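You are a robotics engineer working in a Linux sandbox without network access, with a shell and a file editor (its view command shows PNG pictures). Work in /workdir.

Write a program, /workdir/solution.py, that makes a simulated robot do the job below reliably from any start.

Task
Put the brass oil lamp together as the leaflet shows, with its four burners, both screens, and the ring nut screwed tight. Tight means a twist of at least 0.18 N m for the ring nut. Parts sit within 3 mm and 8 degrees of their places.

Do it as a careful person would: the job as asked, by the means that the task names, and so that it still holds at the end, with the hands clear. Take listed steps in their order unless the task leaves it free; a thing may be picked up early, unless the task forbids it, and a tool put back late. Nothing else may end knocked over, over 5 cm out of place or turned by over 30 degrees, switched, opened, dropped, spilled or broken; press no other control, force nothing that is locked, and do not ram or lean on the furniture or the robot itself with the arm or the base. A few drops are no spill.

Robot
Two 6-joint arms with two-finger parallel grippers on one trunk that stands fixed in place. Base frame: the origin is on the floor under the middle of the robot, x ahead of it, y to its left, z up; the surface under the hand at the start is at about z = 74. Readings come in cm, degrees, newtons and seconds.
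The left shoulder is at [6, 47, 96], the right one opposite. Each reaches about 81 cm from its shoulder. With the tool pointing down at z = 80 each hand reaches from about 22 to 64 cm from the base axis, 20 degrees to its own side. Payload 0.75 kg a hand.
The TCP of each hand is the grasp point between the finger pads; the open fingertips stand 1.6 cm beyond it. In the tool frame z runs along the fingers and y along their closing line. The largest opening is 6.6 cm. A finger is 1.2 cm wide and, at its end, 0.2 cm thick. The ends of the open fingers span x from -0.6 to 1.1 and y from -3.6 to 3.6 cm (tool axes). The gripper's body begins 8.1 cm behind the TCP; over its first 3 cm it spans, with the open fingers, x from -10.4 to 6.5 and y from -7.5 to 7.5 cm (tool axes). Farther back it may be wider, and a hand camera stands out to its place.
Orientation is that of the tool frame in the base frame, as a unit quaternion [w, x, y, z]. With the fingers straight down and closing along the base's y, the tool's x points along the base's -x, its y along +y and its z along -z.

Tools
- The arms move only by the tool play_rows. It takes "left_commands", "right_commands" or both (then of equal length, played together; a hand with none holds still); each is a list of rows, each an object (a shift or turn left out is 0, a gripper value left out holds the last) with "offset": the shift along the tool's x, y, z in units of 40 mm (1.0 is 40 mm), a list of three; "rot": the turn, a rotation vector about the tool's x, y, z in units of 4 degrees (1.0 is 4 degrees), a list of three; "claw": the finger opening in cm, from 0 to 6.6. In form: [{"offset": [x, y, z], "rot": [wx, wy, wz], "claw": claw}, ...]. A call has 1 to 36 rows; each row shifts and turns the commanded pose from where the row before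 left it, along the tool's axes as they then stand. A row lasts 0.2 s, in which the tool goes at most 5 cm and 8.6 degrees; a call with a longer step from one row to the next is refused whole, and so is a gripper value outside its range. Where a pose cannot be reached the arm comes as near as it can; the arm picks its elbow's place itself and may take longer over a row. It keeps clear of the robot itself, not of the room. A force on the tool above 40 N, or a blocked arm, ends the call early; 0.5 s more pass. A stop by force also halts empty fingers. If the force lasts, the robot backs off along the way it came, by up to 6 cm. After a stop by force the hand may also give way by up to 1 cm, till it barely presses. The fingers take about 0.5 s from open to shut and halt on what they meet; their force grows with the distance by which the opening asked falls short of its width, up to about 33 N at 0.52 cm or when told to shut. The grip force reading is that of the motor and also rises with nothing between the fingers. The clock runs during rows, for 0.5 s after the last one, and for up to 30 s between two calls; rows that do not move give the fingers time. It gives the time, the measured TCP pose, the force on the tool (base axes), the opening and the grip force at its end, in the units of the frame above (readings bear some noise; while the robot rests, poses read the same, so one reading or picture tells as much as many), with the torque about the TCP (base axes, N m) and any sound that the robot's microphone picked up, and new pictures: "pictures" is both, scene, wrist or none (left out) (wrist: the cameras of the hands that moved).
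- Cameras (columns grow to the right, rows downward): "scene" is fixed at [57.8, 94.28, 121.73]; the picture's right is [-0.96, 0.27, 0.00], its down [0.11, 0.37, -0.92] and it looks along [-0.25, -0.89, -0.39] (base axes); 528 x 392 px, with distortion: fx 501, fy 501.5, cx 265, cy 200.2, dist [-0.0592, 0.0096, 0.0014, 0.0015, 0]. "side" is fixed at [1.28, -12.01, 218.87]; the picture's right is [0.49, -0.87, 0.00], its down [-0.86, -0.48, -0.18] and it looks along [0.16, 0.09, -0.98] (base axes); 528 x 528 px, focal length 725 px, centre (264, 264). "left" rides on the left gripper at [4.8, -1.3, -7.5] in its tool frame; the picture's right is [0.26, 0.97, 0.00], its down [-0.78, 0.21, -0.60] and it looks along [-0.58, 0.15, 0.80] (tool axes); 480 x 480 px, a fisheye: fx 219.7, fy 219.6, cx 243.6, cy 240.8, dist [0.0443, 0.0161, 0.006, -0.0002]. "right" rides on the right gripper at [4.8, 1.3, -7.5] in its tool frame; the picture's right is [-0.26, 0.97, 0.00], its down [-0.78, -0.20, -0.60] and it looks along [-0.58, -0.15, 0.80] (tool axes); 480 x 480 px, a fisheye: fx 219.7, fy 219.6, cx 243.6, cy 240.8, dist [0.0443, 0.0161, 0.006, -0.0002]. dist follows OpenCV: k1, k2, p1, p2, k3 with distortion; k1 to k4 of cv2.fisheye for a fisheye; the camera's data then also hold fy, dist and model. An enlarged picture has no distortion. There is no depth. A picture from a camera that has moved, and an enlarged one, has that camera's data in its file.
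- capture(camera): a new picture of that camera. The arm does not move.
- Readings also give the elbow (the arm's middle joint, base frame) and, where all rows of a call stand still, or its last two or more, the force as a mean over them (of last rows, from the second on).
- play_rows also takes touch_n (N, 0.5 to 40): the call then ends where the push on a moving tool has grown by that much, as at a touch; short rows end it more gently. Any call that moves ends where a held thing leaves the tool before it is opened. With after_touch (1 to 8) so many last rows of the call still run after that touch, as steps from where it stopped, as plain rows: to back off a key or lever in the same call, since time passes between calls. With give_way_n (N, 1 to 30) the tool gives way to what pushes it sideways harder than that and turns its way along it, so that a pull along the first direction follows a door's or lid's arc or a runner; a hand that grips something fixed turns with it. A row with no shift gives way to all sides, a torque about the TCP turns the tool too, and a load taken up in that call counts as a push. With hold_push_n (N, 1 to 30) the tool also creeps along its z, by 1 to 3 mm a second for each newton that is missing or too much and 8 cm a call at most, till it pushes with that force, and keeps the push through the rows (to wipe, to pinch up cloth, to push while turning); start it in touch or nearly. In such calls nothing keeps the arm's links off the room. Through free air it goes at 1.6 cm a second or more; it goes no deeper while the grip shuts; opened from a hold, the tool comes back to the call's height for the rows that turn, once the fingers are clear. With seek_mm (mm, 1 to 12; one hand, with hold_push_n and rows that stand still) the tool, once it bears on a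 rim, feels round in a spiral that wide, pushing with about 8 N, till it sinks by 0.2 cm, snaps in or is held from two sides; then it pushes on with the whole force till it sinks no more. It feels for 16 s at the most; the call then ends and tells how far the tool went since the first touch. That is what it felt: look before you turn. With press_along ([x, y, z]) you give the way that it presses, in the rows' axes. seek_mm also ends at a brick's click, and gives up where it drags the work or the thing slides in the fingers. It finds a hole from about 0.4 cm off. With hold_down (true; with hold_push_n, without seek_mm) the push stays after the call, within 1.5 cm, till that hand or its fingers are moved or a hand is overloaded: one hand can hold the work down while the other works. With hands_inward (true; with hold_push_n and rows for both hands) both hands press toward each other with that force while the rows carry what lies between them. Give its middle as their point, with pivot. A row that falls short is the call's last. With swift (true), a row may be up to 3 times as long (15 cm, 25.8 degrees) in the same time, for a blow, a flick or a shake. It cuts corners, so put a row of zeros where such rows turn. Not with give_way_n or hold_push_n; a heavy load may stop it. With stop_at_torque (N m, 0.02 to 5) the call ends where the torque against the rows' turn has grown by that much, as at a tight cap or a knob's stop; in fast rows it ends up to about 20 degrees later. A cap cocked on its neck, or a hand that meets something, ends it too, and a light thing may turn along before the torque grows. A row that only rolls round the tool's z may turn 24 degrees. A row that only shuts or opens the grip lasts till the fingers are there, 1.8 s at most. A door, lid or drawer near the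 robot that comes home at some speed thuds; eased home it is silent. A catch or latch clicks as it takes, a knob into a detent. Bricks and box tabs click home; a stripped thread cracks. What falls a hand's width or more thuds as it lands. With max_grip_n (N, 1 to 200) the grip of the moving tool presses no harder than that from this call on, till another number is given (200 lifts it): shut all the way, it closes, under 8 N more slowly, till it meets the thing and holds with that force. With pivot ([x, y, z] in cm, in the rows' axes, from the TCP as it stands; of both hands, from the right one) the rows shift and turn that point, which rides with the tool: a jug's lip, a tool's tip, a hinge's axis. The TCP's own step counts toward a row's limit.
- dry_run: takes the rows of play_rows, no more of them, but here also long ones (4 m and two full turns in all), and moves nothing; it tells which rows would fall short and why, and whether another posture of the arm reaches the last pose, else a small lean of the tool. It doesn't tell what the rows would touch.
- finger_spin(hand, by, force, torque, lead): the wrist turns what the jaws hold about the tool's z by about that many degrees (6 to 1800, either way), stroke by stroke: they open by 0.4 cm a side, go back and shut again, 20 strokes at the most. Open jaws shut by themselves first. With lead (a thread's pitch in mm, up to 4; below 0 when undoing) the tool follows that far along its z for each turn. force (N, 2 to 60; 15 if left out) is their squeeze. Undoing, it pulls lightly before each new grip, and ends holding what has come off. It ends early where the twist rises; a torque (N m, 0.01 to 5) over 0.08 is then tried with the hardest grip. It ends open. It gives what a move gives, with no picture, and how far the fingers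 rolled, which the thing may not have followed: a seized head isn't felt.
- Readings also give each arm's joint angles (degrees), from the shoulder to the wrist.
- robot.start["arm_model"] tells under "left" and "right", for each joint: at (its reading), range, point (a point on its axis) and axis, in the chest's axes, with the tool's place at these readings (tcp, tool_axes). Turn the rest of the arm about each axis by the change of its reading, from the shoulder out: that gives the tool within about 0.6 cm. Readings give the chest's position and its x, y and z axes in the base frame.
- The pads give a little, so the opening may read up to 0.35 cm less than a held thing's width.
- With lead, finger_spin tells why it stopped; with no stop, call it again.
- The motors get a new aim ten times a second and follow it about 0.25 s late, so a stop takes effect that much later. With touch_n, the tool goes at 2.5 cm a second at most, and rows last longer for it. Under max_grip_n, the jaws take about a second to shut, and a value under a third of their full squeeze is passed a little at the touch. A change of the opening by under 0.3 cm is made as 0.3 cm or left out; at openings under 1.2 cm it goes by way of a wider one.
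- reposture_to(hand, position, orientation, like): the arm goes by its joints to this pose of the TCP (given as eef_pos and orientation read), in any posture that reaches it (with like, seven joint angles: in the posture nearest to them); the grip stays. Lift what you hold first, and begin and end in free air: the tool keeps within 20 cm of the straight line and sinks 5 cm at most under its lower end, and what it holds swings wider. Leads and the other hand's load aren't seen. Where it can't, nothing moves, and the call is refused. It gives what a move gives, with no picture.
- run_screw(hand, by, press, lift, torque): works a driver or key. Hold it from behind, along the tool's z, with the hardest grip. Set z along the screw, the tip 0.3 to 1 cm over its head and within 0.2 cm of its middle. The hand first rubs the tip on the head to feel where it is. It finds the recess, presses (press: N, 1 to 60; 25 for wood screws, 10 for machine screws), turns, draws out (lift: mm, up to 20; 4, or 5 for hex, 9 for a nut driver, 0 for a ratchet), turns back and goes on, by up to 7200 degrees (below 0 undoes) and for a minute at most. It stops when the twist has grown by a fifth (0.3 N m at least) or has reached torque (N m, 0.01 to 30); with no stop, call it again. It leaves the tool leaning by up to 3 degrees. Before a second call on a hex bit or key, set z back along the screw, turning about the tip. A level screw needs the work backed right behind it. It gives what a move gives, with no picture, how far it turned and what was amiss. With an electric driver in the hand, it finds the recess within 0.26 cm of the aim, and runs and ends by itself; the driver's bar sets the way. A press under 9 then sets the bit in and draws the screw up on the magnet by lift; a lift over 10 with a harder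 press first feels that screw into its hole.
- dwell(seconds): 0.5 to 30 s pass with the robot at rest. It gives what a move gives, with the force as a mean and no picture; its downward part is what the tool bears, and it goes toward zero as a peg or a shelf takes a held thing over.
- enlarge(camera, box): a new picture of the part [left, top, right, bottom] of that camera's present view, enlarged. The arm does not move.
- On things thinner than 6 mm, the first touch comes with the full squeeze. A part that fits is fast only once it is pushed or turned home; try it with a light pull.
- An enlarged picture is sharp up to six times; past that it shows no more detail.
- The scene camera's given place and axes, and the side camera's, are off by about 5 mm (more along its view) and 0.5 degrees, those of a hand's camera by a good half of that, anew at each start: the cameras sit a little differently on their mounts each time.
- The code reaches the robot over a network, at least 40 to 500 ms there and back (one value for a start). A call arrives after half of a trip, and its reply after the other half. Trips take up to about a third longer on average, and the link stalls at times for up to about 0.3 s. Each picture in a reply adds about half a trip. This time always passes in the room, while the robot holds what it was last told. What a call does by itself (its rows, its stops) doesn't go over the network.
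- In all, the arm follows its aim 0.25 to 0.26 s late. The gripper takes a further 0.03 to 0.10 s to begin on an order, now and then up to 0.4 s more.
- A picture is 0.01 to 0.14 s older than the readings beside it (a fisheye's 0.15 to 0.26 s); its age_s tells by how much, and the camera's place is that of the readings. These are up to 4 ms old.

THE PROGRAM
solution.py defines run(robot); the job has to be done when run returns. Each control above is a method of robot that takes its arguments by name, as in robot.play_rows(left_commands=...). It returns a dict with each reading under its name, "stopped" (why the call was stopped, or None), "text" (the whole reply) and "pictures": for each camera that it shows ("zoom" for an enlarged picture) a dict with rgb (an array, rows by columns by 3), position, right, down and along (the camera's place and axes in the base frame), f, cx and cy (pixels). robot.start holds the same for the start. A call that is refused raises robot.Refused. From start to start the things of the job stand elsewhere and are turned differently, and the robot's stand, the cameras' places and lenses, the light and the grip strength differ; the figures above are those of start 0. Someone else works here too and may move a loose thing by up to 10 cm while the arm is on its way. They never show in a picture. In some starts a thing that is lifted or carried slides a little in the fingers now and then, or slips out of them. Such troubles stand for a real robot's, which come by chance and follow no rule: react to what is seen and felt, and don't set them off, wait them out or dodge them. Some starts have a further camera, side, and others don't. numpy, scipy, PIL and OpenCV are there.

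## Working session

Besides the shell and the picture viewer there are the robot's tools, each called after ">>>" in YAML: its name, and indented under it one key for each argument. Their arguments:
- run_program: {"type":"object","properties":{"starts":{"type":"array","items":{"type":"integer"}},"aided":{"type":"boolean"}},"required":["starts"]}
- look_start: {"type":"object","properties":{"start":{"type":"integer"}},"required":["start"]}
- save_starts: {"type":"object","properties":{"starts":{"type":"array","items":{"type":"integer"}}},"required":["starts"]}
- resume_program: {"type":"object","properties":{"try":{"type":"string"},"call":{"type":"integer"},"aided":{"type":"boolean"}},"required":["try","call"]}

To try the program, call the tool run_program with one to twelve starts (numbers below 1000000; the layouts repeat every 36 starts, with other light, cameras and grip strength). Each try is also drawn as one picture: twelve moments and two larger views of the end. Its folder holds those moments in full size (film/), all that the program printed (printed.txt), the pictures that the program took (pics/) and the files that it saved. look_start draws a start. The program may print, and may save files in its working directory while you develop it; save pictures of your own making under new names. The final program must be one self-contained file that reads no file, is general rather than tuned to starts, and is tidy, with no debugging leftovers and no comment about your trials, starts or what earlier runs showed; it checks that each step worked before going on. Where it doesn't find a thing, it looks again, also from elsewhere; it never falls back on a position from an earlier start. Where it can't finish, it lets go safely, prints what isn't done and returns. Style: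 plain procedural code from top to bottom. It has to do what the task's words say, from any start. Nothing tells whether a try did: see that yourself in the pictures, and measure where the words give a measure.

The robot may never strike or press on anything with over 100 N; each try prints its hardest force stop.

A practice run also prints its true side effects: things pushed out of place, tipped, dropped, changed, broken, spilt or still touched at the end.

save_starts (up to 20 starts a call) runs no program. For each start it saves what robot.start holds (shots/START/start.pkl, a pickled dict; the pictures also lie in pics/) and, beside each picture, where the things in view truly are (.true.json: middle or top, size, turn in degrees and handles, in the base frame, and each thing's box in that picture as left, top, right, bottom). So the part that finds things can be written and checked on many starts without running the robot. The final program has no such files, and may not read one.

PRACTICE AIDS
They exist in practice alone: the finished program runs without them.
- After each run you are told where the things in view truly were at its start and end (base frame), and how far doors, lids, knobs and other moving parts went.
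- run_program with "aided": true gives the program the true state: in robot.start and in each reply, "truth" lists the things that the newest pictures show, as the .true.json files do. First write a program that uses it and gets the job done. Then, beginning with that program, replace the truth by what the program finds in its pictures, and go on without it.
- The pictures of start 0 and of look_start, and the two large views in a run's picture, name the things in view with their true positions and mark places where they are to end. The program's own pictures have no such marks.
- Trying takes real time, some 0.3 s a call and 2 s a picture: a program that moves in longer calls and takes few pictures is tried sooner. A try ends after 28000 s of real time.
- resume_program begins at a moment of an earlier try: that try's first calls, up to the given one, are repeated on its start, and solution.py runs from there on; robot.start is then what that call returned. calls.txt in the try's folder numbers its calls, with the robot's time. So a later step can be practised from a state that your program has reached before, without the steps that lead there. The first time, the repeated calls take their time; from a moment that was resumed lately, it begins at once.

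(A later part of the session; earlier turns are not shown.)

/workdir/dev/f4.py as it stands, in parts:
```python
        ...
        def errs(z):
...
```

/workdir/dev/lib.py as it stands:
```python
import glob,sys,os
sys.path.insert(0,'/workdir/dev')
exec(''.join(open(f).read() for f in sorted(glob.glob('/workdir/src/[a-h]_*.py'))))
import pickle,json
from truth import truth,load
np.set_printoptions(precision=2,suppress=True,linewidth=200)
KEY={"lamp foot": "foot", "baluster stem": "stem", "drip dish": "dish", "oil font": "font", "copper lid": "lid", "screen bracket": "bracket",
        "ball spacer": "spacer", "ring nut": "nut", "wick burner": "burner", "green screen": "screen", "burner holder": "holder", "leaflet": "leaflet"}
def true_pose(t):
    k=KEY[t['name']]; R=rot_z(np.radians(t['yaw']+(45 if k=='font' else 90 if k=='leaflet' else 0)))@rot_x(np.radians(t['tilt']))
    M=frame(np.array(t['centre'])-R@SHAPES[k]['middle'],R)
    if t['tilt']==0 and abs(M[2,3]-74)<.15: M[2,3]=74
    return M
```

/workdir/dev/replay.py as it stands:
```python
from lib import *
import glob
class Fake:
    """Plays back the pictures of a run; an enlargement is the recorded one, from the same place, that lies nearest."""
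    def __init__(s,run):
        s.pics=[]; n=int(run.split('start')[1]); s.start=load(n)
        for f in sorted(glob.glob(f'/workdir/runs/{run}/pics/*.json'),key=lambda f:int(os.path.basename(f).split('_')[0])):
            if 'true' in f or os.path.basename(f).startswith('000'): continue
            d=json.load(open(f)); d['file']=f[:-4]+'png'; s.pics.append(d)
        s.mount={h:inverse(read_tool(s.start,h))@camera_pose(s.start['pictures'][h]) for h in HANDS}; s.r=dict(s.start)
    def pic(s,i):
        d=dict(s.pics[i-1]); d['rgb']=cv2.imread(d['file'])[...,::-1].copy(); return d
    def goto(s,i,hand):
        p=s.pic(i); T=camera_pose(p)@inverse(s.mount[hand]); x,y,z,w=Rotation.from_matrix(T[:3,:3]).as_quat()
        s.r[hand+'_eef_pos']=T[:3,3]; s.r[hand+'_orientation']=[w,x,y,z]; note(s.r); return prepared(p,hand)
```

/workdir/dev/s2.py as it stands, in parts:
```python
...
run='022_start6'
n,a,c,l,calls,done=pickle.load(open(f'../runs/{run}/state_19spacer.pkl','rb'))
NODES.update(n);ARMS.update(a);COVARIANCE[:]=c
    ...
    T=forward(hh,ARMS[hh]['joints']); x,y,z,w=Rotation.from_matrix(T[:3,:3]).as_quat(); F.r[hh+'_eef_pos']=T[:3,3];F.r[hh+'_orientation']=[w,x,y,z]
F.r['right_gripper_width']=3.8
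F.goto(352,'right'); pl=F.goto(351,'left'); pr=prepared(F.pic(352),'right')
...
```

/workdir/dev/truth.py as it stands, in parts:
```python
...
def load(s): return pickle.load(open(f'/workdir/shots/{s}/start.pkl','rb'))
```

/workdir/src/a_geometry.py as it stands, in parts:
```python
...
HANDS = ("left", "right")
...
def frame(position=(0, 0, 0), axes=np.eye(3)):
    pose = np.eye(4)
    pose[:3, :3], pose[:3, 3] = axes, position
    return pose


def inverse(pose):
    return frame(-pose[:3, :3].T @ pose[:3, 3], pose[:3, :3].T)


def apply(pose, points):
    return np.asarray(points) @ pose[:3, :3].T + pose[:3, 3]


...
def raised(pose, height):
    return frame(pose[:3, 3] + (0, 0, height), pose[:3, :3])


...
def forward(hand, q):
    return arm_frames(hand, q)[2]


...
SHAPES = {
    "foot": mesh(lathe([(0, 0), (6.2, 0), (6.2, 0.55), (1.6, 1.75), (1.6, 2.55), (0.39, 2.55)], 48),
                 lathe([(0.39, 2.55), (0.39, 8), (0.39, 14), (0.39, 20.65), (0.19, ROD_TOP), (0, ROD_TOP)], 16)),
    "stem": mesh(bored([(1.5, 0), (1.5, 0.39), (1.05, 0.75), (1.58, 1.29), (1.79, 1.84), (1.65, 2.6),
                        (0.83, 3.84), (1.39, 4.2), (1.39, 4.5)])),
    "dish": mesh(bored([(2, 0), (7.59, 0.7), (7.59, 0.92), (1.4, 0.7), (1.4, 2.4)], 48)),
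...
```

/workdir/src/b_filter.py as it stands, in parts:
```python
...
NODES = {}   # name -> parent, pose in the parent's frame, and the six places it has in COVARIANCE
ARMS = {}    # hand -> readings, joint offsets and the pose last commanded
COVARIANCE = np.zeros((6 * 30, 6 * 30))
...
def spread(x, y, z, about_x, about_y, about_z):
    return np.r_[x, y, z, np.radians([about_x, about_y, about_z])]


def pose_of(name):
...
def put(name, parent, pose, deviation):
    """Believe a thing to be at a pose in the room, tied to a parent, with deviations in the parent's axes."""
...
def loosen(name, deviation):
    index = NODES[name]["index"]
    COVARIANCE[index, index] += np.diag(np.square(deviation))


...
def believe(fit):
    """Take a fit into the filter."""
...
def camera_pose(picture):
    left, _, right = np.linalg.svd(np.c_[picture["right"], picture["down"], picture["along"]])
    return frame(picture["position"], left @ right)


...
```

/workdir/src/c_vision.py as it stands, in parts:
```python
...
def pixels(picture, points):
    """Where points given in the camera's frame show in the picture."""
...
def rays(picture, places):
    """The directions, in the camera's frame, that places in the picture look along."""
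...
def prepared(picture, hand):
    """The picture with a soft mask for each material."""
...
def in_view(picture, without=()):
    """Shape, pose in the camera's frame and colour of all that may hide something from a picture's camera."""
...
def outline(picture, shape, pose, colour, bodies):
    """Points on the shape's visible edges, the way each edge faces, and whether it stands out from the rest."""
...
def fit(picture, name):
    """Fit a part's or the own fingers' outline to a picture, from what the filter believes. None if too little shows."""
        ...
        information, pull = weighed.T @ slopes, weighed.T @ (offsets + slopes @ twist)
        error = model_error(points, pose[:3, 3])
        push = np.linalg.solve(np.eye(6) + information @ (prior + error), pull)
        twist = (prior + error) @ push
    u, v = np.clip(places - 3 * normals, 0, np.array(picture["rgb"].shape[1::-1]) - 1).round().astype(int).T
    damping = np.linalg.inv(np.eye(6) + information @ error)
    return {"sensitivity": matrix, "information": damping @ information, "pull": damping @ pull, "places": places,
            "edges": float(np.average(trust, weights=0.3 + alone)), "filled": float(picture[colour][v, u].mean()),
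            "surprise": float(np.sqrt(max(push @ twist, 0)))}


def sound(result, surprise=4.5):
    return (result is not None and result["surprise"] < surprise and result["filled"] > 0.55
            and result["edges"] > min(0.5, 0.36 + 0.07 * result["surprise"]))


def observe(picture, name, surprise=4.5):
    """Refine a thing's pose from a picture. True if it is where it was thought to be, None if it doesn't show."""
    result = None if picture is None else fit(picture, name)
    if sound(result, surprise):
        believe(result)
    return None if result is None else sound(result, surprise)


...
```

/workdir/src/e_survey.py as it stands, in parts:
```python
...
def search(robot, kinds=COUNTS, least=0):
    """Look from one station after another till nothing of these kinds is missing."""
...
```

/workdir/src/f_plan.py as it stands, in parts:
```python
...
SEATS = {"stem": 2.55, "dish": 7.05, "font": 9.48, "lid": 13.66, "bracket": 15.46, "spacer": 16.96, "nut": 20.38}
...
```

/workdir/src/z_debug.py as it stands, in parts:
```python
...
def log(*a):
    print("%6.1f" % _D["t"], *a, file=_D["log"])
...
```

View /workdir/dev/g.png

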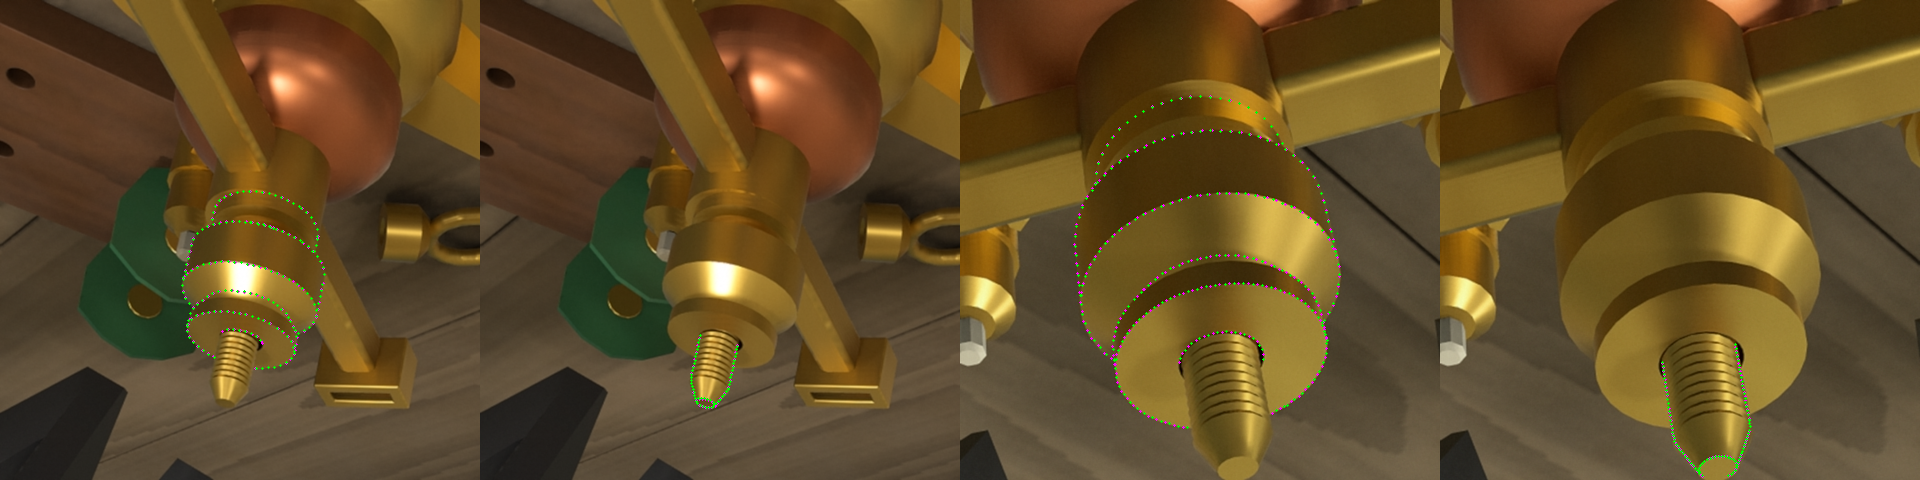

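```bash
cd /workdir/dev; python - <<'E'
import cv2,numpy as np,glob
ims=[]
for n in (466,468,470,472,510,512,514,516):
    im=cv2.imread(glob.glob(f'../runs/022_start6/f{n}_*')[0]); m=(im[...,1]<110)&(im[...,0]>150)&(im[...,2]>170); p=np.argwhere(m); q=p[p[:,0].argmax()]
    im=cv2.copyMakeBorder(im,80,80,80,80,0); c=im[q[0]+10:q[0]+110,q[1]+30:q[1]+130]; ims.append(cv2.resize(c,None,fx=4,fy=4,interpolation=cv2.INTER_CUBIC))
cv2.imwrite('g.png',np.vstack([np.hstack(ims[:4]),np.hstack(ims[4:])]))
E
sed -n '1396,1470p' ../runs/022_start6/log.txt | grep -v "fit f" | grep -v "> foot" | cut -c1-170 | tail -32
```

```text
 847.5      -> spacer at [37.79  6.8  95.41] moved [0.01 0.01 0.02] [ 0.01  0.05 -0.  ] true [37.8, 6.8, 96.5] yaw 18.0 tilt 0 err [-0.01  0.    0.26]
 847.5   off spacer [-0.16 -0.01  4.46] [-0.12  0.09  0.04]
 850.0   move right call 608 [37.86  6.64 98.87] az 59 tilt 25 miss [-0.02 -0.05 -0.22] 0.3 F [-12.4, -19.6, -6.9] w 2.69
 850.0      -> spacer at [37.93  6.75 96.24] moved [ 0.  0. -0.] [ 0.02 -0.02  0.  ] true [38.0, 6.8, 97.3] yaw 18.0 tilt 0 err [-0.06 -0.05  0.29]
 850.0      -> spacer at [37.93  6.75 96.26] moved [0.   0.   0.02] [ 0.02  0.03 -0.  ] true [38.0, 6.8, 97.3] yaw 18.0 tilt 0 err [-0.06 -0.05  0.31]
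 852.0   move right call 611 [37.96  6.63 98.31] az 58 tilt 25 miss [ 0.09 -0.08 -0.14] 0.3 F [2.5, 3.7, 5.0] w 2.69
 852.0      -> spacer at [38.04  6.73 95.68] moved [-0. -0. -0.] [-0.02 -0.   -0.  ] true [38.0, 6.7, 96.7] yaw 18.0 tilt 0 err [0.03 0.04 0.33]
 852.0      -> spacer at [38.03  6.72 95.65] moved [-0.01 -0.01 -0.03] [-0.05  0.04 -0.  ] true [38.0, 6.7, 96.7] yaw 18.0 tilt 0 err [0.03 0.03 0.3 ]
 854.0   move right call 614 [37.77  6.6  97.82] az 58 tilt 25 miss [-0.1  -0.1  -0.23] 0.3 F [14.7, 21.0, 2.6] w 2.69
 854.0      -> spacer at [37.84  6.7  95.18] moved [ 0.  0. -0.] [ 0.01 -0.01  0.  ] true [37.9, 6.7, 96.3] yaw 19.0 tilt 0 err [-0.06  0.01  0.23]
 854.0      -> spacer at [37.84  6.7  95.23] moved [ 0.   -0.    0.05] [0.03 0.01 0.  ] true [37.9, 6.7, 96.3] yaw 19.0 tilt 0 err [-0.06  0.01  0.28]
 854.0   off spacer [-0.11 -0.12  4.29] [-0.24  0.05  0.11]
 856.7   move right call 617 [37.7   6.64 98.75] az 59 tilt 24 miss [-0.18 -0.07 -0.34] 0.7 F [-2.8, -4.8, 0.4] w 2.69
 856.7      -> spacer at [37.75  6.72 96.12] moved [ 0.  0. -0.] [-0.01 -0.    0.  ] true [37.8, 6.7, 97.2] yaw 19.0 tilt 1 err [-0.04  0.04  0.27]
 856.7      -> spacer at [37.75  6.72 96.15] moved [ 0.   -0.    0.03] [ 0.02  0.01 -0.  ] true [37.8, 6.7, 97.2] yaw 19.0 tilt 1 err [-0.04  0.03  0.3 ]
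 858.9   move right call 620 [37.88  6.61 98.42] az 58 tilt 25 miss [ 0.   -0.1  -0.03] 0.4 F [12.4, 23.6, 3.5] w 2.69
 858.9      -> spacer at [37.97  6.7  95.79] moved [ 0.  0. -0.] [-0.01 -0.01 -0.  ] true [38.0, 6.7, 96.9] yaw 18.0 tilt 1 err [-0.04  0.01  0.24]
 858.9      -> spacer at [37.96  6.69 95.82] moved [-0.01 -0.01  0.03] [ 0.04 -0.01  0.  ] true [38.0, 6.7, 96.9] yaw 18.0 tilt 1 err [-0.05 -0.    0.27]
 861.0   move right call 623 [37.92  6.6  98.1 ] az 58 tilt 25 miss [ 0.04 -0.12  0.06] 0.2 F [12.2, 21.2, 3.5] w 2.69
 861.0      -> spacer at [37.98  6.71 95.48] moved [-0.  0. -0.] [-0.03  0.01 -0.  ] true [38.0, 6.7, 96.6] yaw 18.0 tilt 0 err [-0.02  0.01  0.23]
 861.0      -> spacer at [37.99  6.71 95.49] moved [0.01 0.01 0.01] [ 0.02 -0.   -0.  ] true [38.0, 6.7, 96.6] yaw 18.0 tilt 0 err [-0.02  0.02  0.24]
 861.0   off spacer [ 0.03 -0.11  4.54] [-0.23 -0.1  -0.03]
 863.7   move right call 626 [37.84  6.74 97.18] az 59 tilt 25 miss [-0.05  0.03  0.09] 0.3 F [3.5, 6.9, -0.1] w 2.69
 863.7      -> spacer at [37.92  6.85 94.56] moved [ 0.  0. -0.] [-0.02  0.   -0.  ] true [38.0, 6.9, 95.6] yaw 18.0 tilt 0 err [-0.08 -0.05  0.31]
 863.7      -> spacer at [37.93  6.87 94.58] moved [0.02 0.02 0.02] [ 0.01  0.01 -0.  ] true [38.0, 6.9, 95.6] yaw 18.0 tilt 0 err [-0.07 -0.03  0.33]
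 863.7   off spacer [-0.02  0.05  3.64] [ 0.23  0.07 -0.16]
 866.5   move right call 629 [37.89  6.72 95.89] az 59 tilt 25 miss [ 0.02  0.02 -0.3 ] 0.3 F [4.3, 6.1, 4.9] w 2.69
```

View /workdir/dev/g.png

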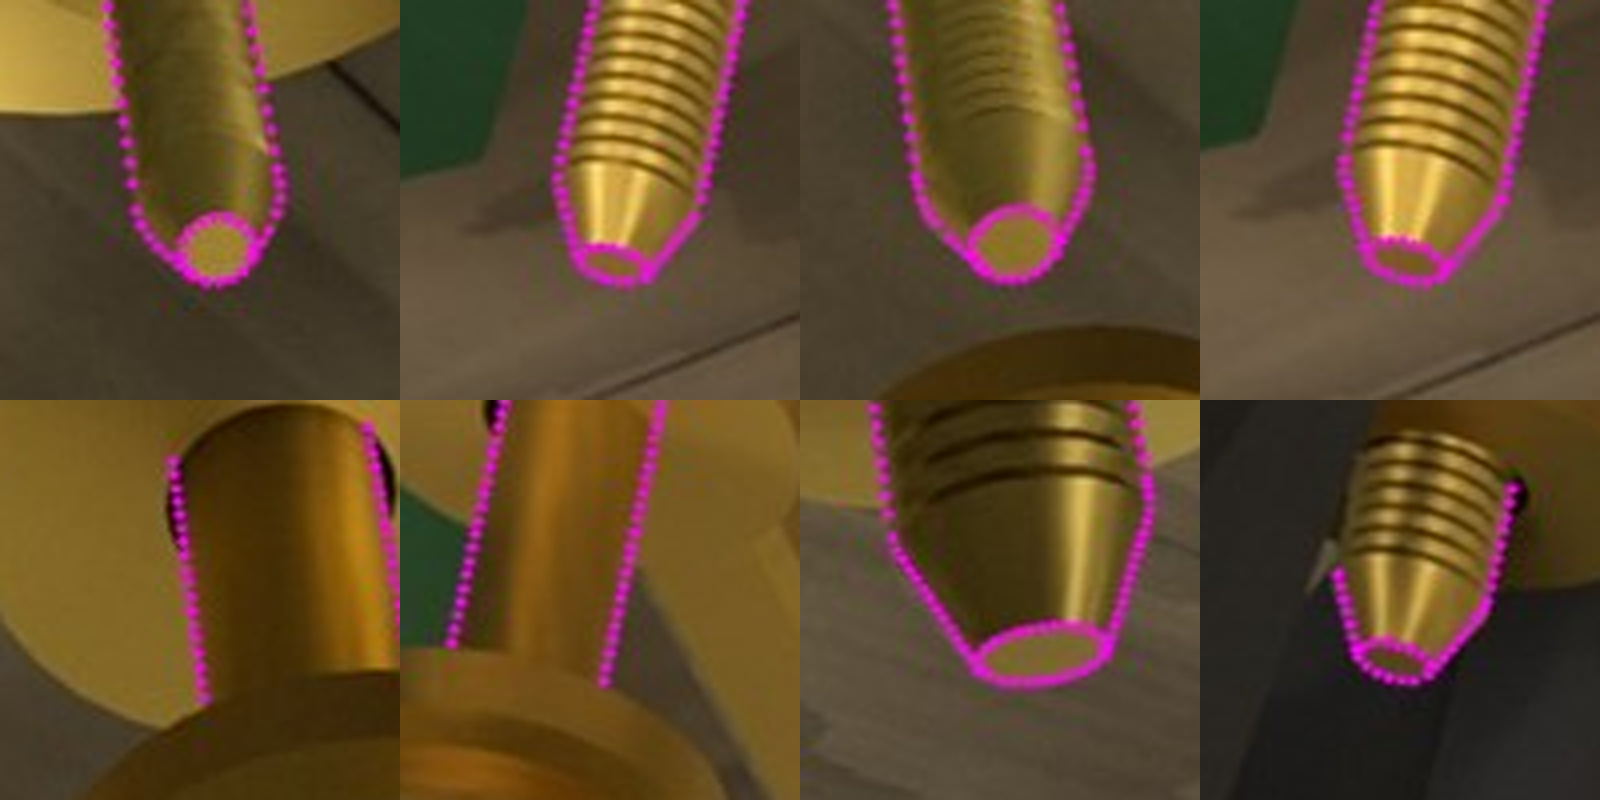

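```bash
cd /workdir/dev; sed -i 's/"surprise": float(np.sqrt(max(push @ twist, 0)))}/"surprise": float(np.sqrt(max(push @ twist, 0))), "DBG": (twist, prior @ push, error @ push, points.mean(0), pose, start)}/' ../src/c_vision.py; cat > s3.py <<'E'
from replay import *
import pickle,sys
run='022_start6'
n,a,c,l,calls,done=pickle.load(open(f'../runs/{run}/state_19spacer.pkl','rb'))
NODES.update(n);ARMS.update(a);COVARIANCE[:]=c
F=Fake(run)
for hh in HANDS:
    T=forward(hh,ARMS[hh]['joints']); x,y,z,w=Rotation.from_matrix(T[:3,:3]).as_quat(); F.r[hh+'_eef_pos']=T[:3,3];F.r[hh+'_orientation']=[w,x,y,z]
F.r['right_gripper_width']=2.69
F.goto(327,'right'); pl=F.goto(328,'left'); pr=prepared(F.pic(327),'right')
put('spacer','right',frame((37.92,6.82,96.79)),spread(.1,.1,.1,1,1,0))
for k in range(3):
  for p in (pr,pl):
    for nm in ('foot','spacer'):
        r=fit(p,nm); print(p['hand'],nm,None if r is None else (round(r['edges'],2),round(r['filled'],2),round(r['surprise'],1)),end=' ')
        tw,a,b,cen,pose,start=r['DBG']
        print(tw,a,b,end=' ')
        if sound(r): believe(r)
        print('   ',pose_of('spacer')[:3,3])
E
python s3.py
```

```text
right foot (0.81, 1.0, 1.1) [-0.07 -0.03  0.08 -0.01 -0.   -0.  ] [-0.03 -0.09 -0.03 -0.   -0.   -0.  ] [-0.03  0.06  0.11 -0.01 -0.   -0.  ]     [37.95  6.87 96.85]
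right spacer (0.74, 0.96, 1.1) [-0.02 -0.11  0.02 -0.01  0.    0.  ] [-0.02 -0.1   0.01 -0.    0.    0.  ] [-0. -0.  0. -0. -0. -0.]     [37.93  6.83 96.75]
left foot (0.82, 0.99, 1.7) [ 0.09 -0.11 -0.02  0.    0.   -0.  ] [ 0.16 -0.09 -0.04  0.    0.    0.  ] [-0.07 -0.02  0.01 -0.   -0.   -0.  ]     [37.94  6.84 96.76]
left spacer (0.69, 0.85, 0.3) [-0.02  0.02  0.01  0.    0.   -0.  ] [-0.02  0.02  0.01  0.    0.   -0.  ] [-0.    0.    0.01  0.   -0.   -0.  ]     [37.93  6.83 96.78]
right foot (0.8, 1.0, 0.6) [-0.03  0.06  0.11 -0.01 -0.   -0.  ] [-0.    0.    0.01 -0.    0.   -0.  ] [-0.03  0.06  0.1  -0.01 -0.   -0.  ]     [37.93  6.83 96.78]
right spacer (0.75, 0.97, 0.2) [-0.   -0.    0.01 -0.   -0.   -0.  ] [-0.   -0.    0.01 -0.   -0.   -0.  ] [-0. -0.  0. -0. -0. -0.]     [37.93  6.83 96.78]
left foot (0.81, 0.99, 0.5) [-0.07 -0.02 -0.    0.   -0.   -0.  ] [ 0.   -0.01 -0.    0.    0.   -0.  ] [-0.07 -0.02  0.    0.   -0.   -0.  ]     [37.93  6.83 96.79]
left spacer (0.69, 0.86, 0.2) [-0.   -0.    0.01  0.    0.   -0.  ] [-0.   -0.    0.01  0.    0.   -0.  ] [-0.   -0.    0.01  0.   -0.   -0.  ]     [37.93  6.83 96.79]
right foot (0.8, 1.0, 0.5) [-0.02  0.06  0.1  -0.01 -0.   -0.  ] [-0.    0.    0.01 -0.    0.   -0.  ] [-0.02  0.05  0.09 -0.01 -0.   -0.  ]     [37.93  6.82 96.79]
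right spacer (0.74, 0.97, 0.2) [-0.   -0.    0.01 -0.   -0.   -0.  ] [-0. -0.  0. -0. -0. -0.] [-0. -0.  0. -0. -0. -0.]     [37.93  6.82 96.79]
left foot (0.81, 0.99, 0.4) [-0.07 -0.02 -0.    0.   -0.   -0.  ] [-0. -0. -0.  0. -0. -0.] [-0.07 -0.01  0.    0.   -0.   -0.  ]     [37.93  6.82 96.79]
left spacer (0.69, 0.86, 0.2) [-0.   -0.    0.01  0.   -0.   -0.  ] [-0.   -0.    0.01  0.    0.   -0.  ] [-0.   -0.    0.01  0.   -0.   -0.  ]     [37.93  6.82 96.79]
```

```bash
cd /workdir/dev; cat >> s3.py <<'E'
ims=[]
for p in (pr,pl):
    im=p['rgb'][...,::-1].copy()
    for nm,dz,col in (('foot',0,(0,255,0)),('bracket',0,(255,255,0)),('spacer',0,(0,255,0)),('spacer',-.3,(255,0,255))):
        S=inverse(pose_of('camera '+p['hand']))@raised(pose_of(nm),dz)
        loc,_,_=outline(p,SHAPES[nm],S,'brass',in_view(p,[nm]))
        for u in pixels(p,apply(S,loc)): im[int(round(u[1])),int(round(u[0]))]=col
    ims.append(cv2.resize(im,None,fx=2,fy=2,interpolation=cv2.INTER_NEAREST))
    print(pose_of('camera '+p['hand'])[:3,3],p['f'])
cv2.imwrite('g.png',np.hstack(ims))
E
python s3.py | tail -2
```

```text
[ 33.19   0.53 104.04] 635.8
[ 27.21  25.49 105.42] 1231.9
```

View /workdir/dev/g.png

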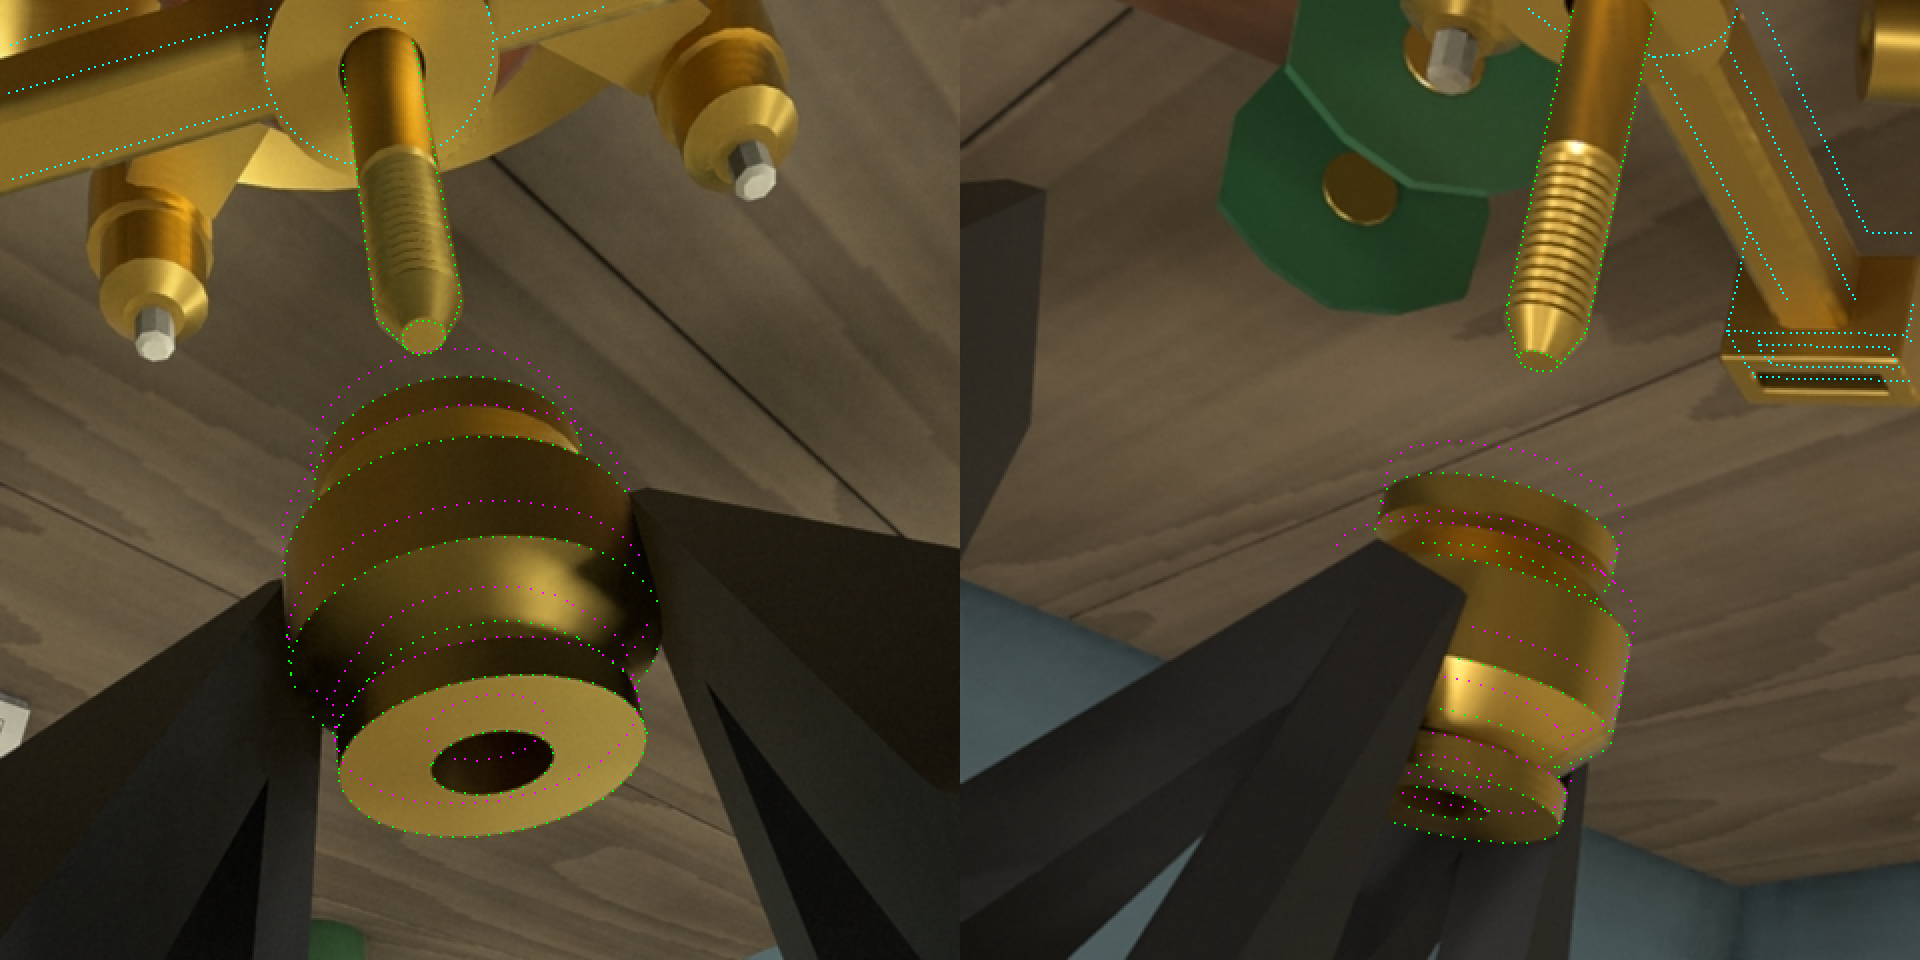

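```bash
cd /workdir/dev; cat > s4.py <<'E'
from replay import *
import pickle,sys,re,copy
def go(run,state):
    F=Fake(run); L=open(f'../runs/{run}/log.txt').read().split('\n')
    i0=[i for i,l in enumerate(L) if 'STATE '+state in l][0]
    pairs=[]; last={}
    for l in L[i0+1:]:
        if 'STATE' in l: break
        m=re.search(r'pic (\d+) (\w+) (foot|spacer|nut)',l)
        if m:
            last[m[2]]=int(m[1])
            if len(last)==2 and abs(last['left']-last['right'])==1 and (last['left'],last['right']) not in pairs: pairs.append((last['left'],last['right']))
    for pl,pr in pairs[1::3]:
        n,a,c,l,calls,done=pickle.load(open(f'../runs/{run}/state_{state}.pkl','rb'))
        NODES.clear();NODES.update(n);ARMS.update(a);COVARIANCE[:]=c
        for hh in HANDS:
            T=forward(hh,ARMS[hh]['joints']); x,y,z,w=Rotation.from_matrix(T[:3,:3]).as_quat(); F.r[hh+'_eef_pos']=T[:3,3];F.r[hh+'_orientation']=[w,x,y,z]
        P=[F.goto(pl,'left'),F.goto(pr,'right')]
        t=[t for t in json.load(open(F.pics[pl-1]['file'][:-3]+'true.json')) if KEY.get(t['name'])=='spacer']
        loosen('bracket',spread(0.03,0.03,.3,0.3,.3,1))
        out=[]
        for k in range(2):
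            for p in P:
                for nm in ('bracket','foot'): out.append({True:'+',False:'-',None:'.'}[observe(p,nm)])
        print(run,pl,pr,''.join(out),NODES['bracket']['pose'][:3,3]-(0,0,SEATS['bracket']),t and t[0]['centre'])
go('022_start6','18spacer'); go('022_start6','19spacer')
for r in ('022_start7','022_start2'):
    go(r,sorted(glob.glob(f'../runs/{r}/state_*spacer.pkl'))[-1].split('state_')[1][:-4])
E
python s4.py 2>&1 | tail -30
```

```text
Traceback (most recent call last):
  File "/workdir/dev/s4.py", line 26, in <module>
    go('022_start6','18spacer'); go('022_start6','19spacer')
    ~~^^^^^^^^^^^^^^^^^^^^^^^^^
  File "/workdir/dev/s4.py", line 19, in go
    t=[t for t in json.load(open(F.pics[pl-1]['file'][:-3]+'true.json')) if KEY.get(t['name'])=='spacer']
                            ~~~~^^^^^^^^^^^^^^^^^^^^^^^^^^^^^^^^^^^^^^^
FileNotFoundError: [Errno 2] No such file or directory: '/workdir/runs/022_start6/pics/647_zoom.true.json'
```

```bash
cd /workdir/dev; sed -i "s/^        t=\[t for t in json.*/        t=None/" s4.py; python s4.py 2>&1 | tail -30; ls ../runs/022_start6/pics | sed -n '10,16p'
```

```text
022_start6 324 325 ++++++++ [-0.02  0.01  0.22] None
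022_start6 328 327 ++++++++ [-0.02 -0.02  0.32] None
022_start6 330 331 ++++++++ [-0.02 -0.02 -0.09] None
022_start6 334 333 ++++++++ [-0.03 -0.03 -0.18] None
022_start6 336 337 +++-+++- [-0.03 -0.01 -0.18] None
022_start6 340 339 ++++++++ [-0.01  0.01 -0.06] None
022_start6 342 343 ++++++++ [-0.02 -0.02 -0.06] None
022_start6 346 345 +++-+++- [-0.03 -0.04  0.12] None
022_start6 348 349 +-+-+-+- [-0.   -0.01 -0.07] None
022_start6 359 358 ++++++++ [-0.02 -0.03  0.17] None
022_start6 361 362 ++++++++ [-0.01 -0.01  0.16] None
022_start6 365 364 --++--++ [-0.02 -0.01  0.17] None
022_start6 367 368 --+---+- [-0.01 -0.01  0.04] None
022_start6 371 370 -++--++- [-0.01 -0.01  0.02] None
022_start6 373 374 +-+-+-+- [-0.   -0.01  0.04] None
022_start7 407 408 ++++++++ [0.02 0.02 0.06] None
022_start7 411 410 ++++++++ [ 0.02 -0.    0.04] None
022_start7 413 414 +++-+++- [0.02 0.03 0.07] None
022_start7 417 416 +++-+++- [0.02 0.03 0.07] None
022_start7 419 420 +++-+++- [0.02 0.03 0.06] None
022_start7 423 422 +++-+++- [ 0.01  0.04 -0.09] None
022_start7 425 426 +++-+++- [ 0.02  0.04 -0.02] None
022_start2 311 312 ++++++++ [0.02 0.01 0.08] None
022_start2 315 314 ++++++++ [ 0.01 -0.02  0.16] None
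022_start2 317 318 ++++++++ [ 0.02 -0.    0.18] None
022_start2 321 320 +++-+++- [ 0.03 -0.    0.  ] None
022_start2 323 324 +-+-+-+- [ 0.02 -0.01 -0.01] None
006_zoom.png
008_zoom.json
008_zoom.png
014_zoom.json
014_zoom.png
016_zoom.json
016_zoom.png
```

```bash
cd /workdir; python - <<'E'
import glob,re
for f in sorted(glob.glob('runs/0[12]*/log.txt')):
    L=open(f).read().split('\n'); out=[]; cur=None
    for l in L:
        m=re.search(r'> insert \w+ (\w+)',l)
        if m: cur=m[1]; errs=[]
        if cur:
            m=re.search(r'-> (\w+).* err \[(.*)\]',l)
            if m and m[1]==cur: errs.append(float(m[2].split()[2]))
            if '> let_go' in l:
                if cur not in('burner','screen') and len(errs)>8: out.append('%s %.2f/%.2f'%(cur,sum(errs[4:8])/4,errs[-1]))
                cur=None
    if out: print(f.split('/')[1],' | '.join(out))
E
```

```text
022_start0 stem -0.03/-0.05 | dish 0.19/0.04 | font -0.00/-0.01
022_start1 stem -0.01/-0.07 | dish 0.09/0.05 | font 0.01/0.02
022_start2 stem 0.01/0.02 | dish 0.11/0.02 | font 0.06/0.01 | bracket -0.00/0.01 | spacer 0.07/0.24
022_start4 stem 0.00/-0.13 | dish -0.01/-0.07 | font -0.03/0.01
022_start5 stem 0.02/-0.06 | dish 0.14/0.10 | font -0.02/0.00
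022_start6 stem -0.01/-0.05 | dish 0.11/-0.04 | font -0.02/0.02 | bracket 0.00/0.00 | spacer 0.28/0.36 | spacer 0.14/0.32 | nut 0.44/0.06
022_start7 stem 0.03/-0.03 | dish 0.02/-0.01 | font 0.05/-0.00 | lid -0.33/-0.56 | lid 0.00/0.02 | bracket -0.01/0.03 | spacer 0.07/0.07 | nut -0.07/-0.04
022_start8 stem 0.03/-0.09 | dish 0.10/0.05 | font 0.01/0.01
```

```bash
cd /workdir/dev; cat > s5.py <<'E'
from replay import *
F=Fake('022_start6')
ref=F.pic(328); ims=[]
for i in (324,326,328,330,350,351):
    p=F.pic(i); print(i,p['position'],p['f'],p['cx'],p['cy'],p['along'])
    u,v=np.meshgrid(np.arange(200,480,0.5),np.arange(-100,240,0.5)); d=rays(ref,np.c_[u.ravel(),v.ravel()])
    d=d@camera_pose(ref)[:3,:3].T@camera_pose(p)[:3,:3]
    q=pixels(p,d).astype(np.float32); im=cv2.remap(p['rgb'][...,::-1],q[:,0].reshape(u.shape),q[:,1].reshape(u.shape),cv2.INTER_CUBIC)
    im[::50]=im[::50]//2+100; ims.append(im)
cv2.imwrite('g.png',np.vstack([np.hstack(ims[:3]),np.hstack(ims[3:])]))
E
python s5.py
```

```text
324 [27.27, 25.26, 105.11] 413.4 223.9 563.2 [0.6196, -0.7444, -0.2493]
326 [27.26, 25.26, 105.08] 1095.2 415.7 406.6 [0.6194, -0.7443, -0.2498]
328 [27.26, 25.27, 105.02] 1231.9 424.3 466.9 [0.619, -0.7441, -0.251]
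330 [27.24, 25.27, 104.97] 1223.2 418.0 495.3 [0.6187, -0.7441, -0.252]
350 [27.21, 25.22, 104.74] 1151.8 354.7 647.9 [0.6169, -0.7439, -0.2569]
351 [27.21, 25.21, 104.73] 1157.9 355.0 637.9 [0.6168, -0.7439, -0.2573]
```

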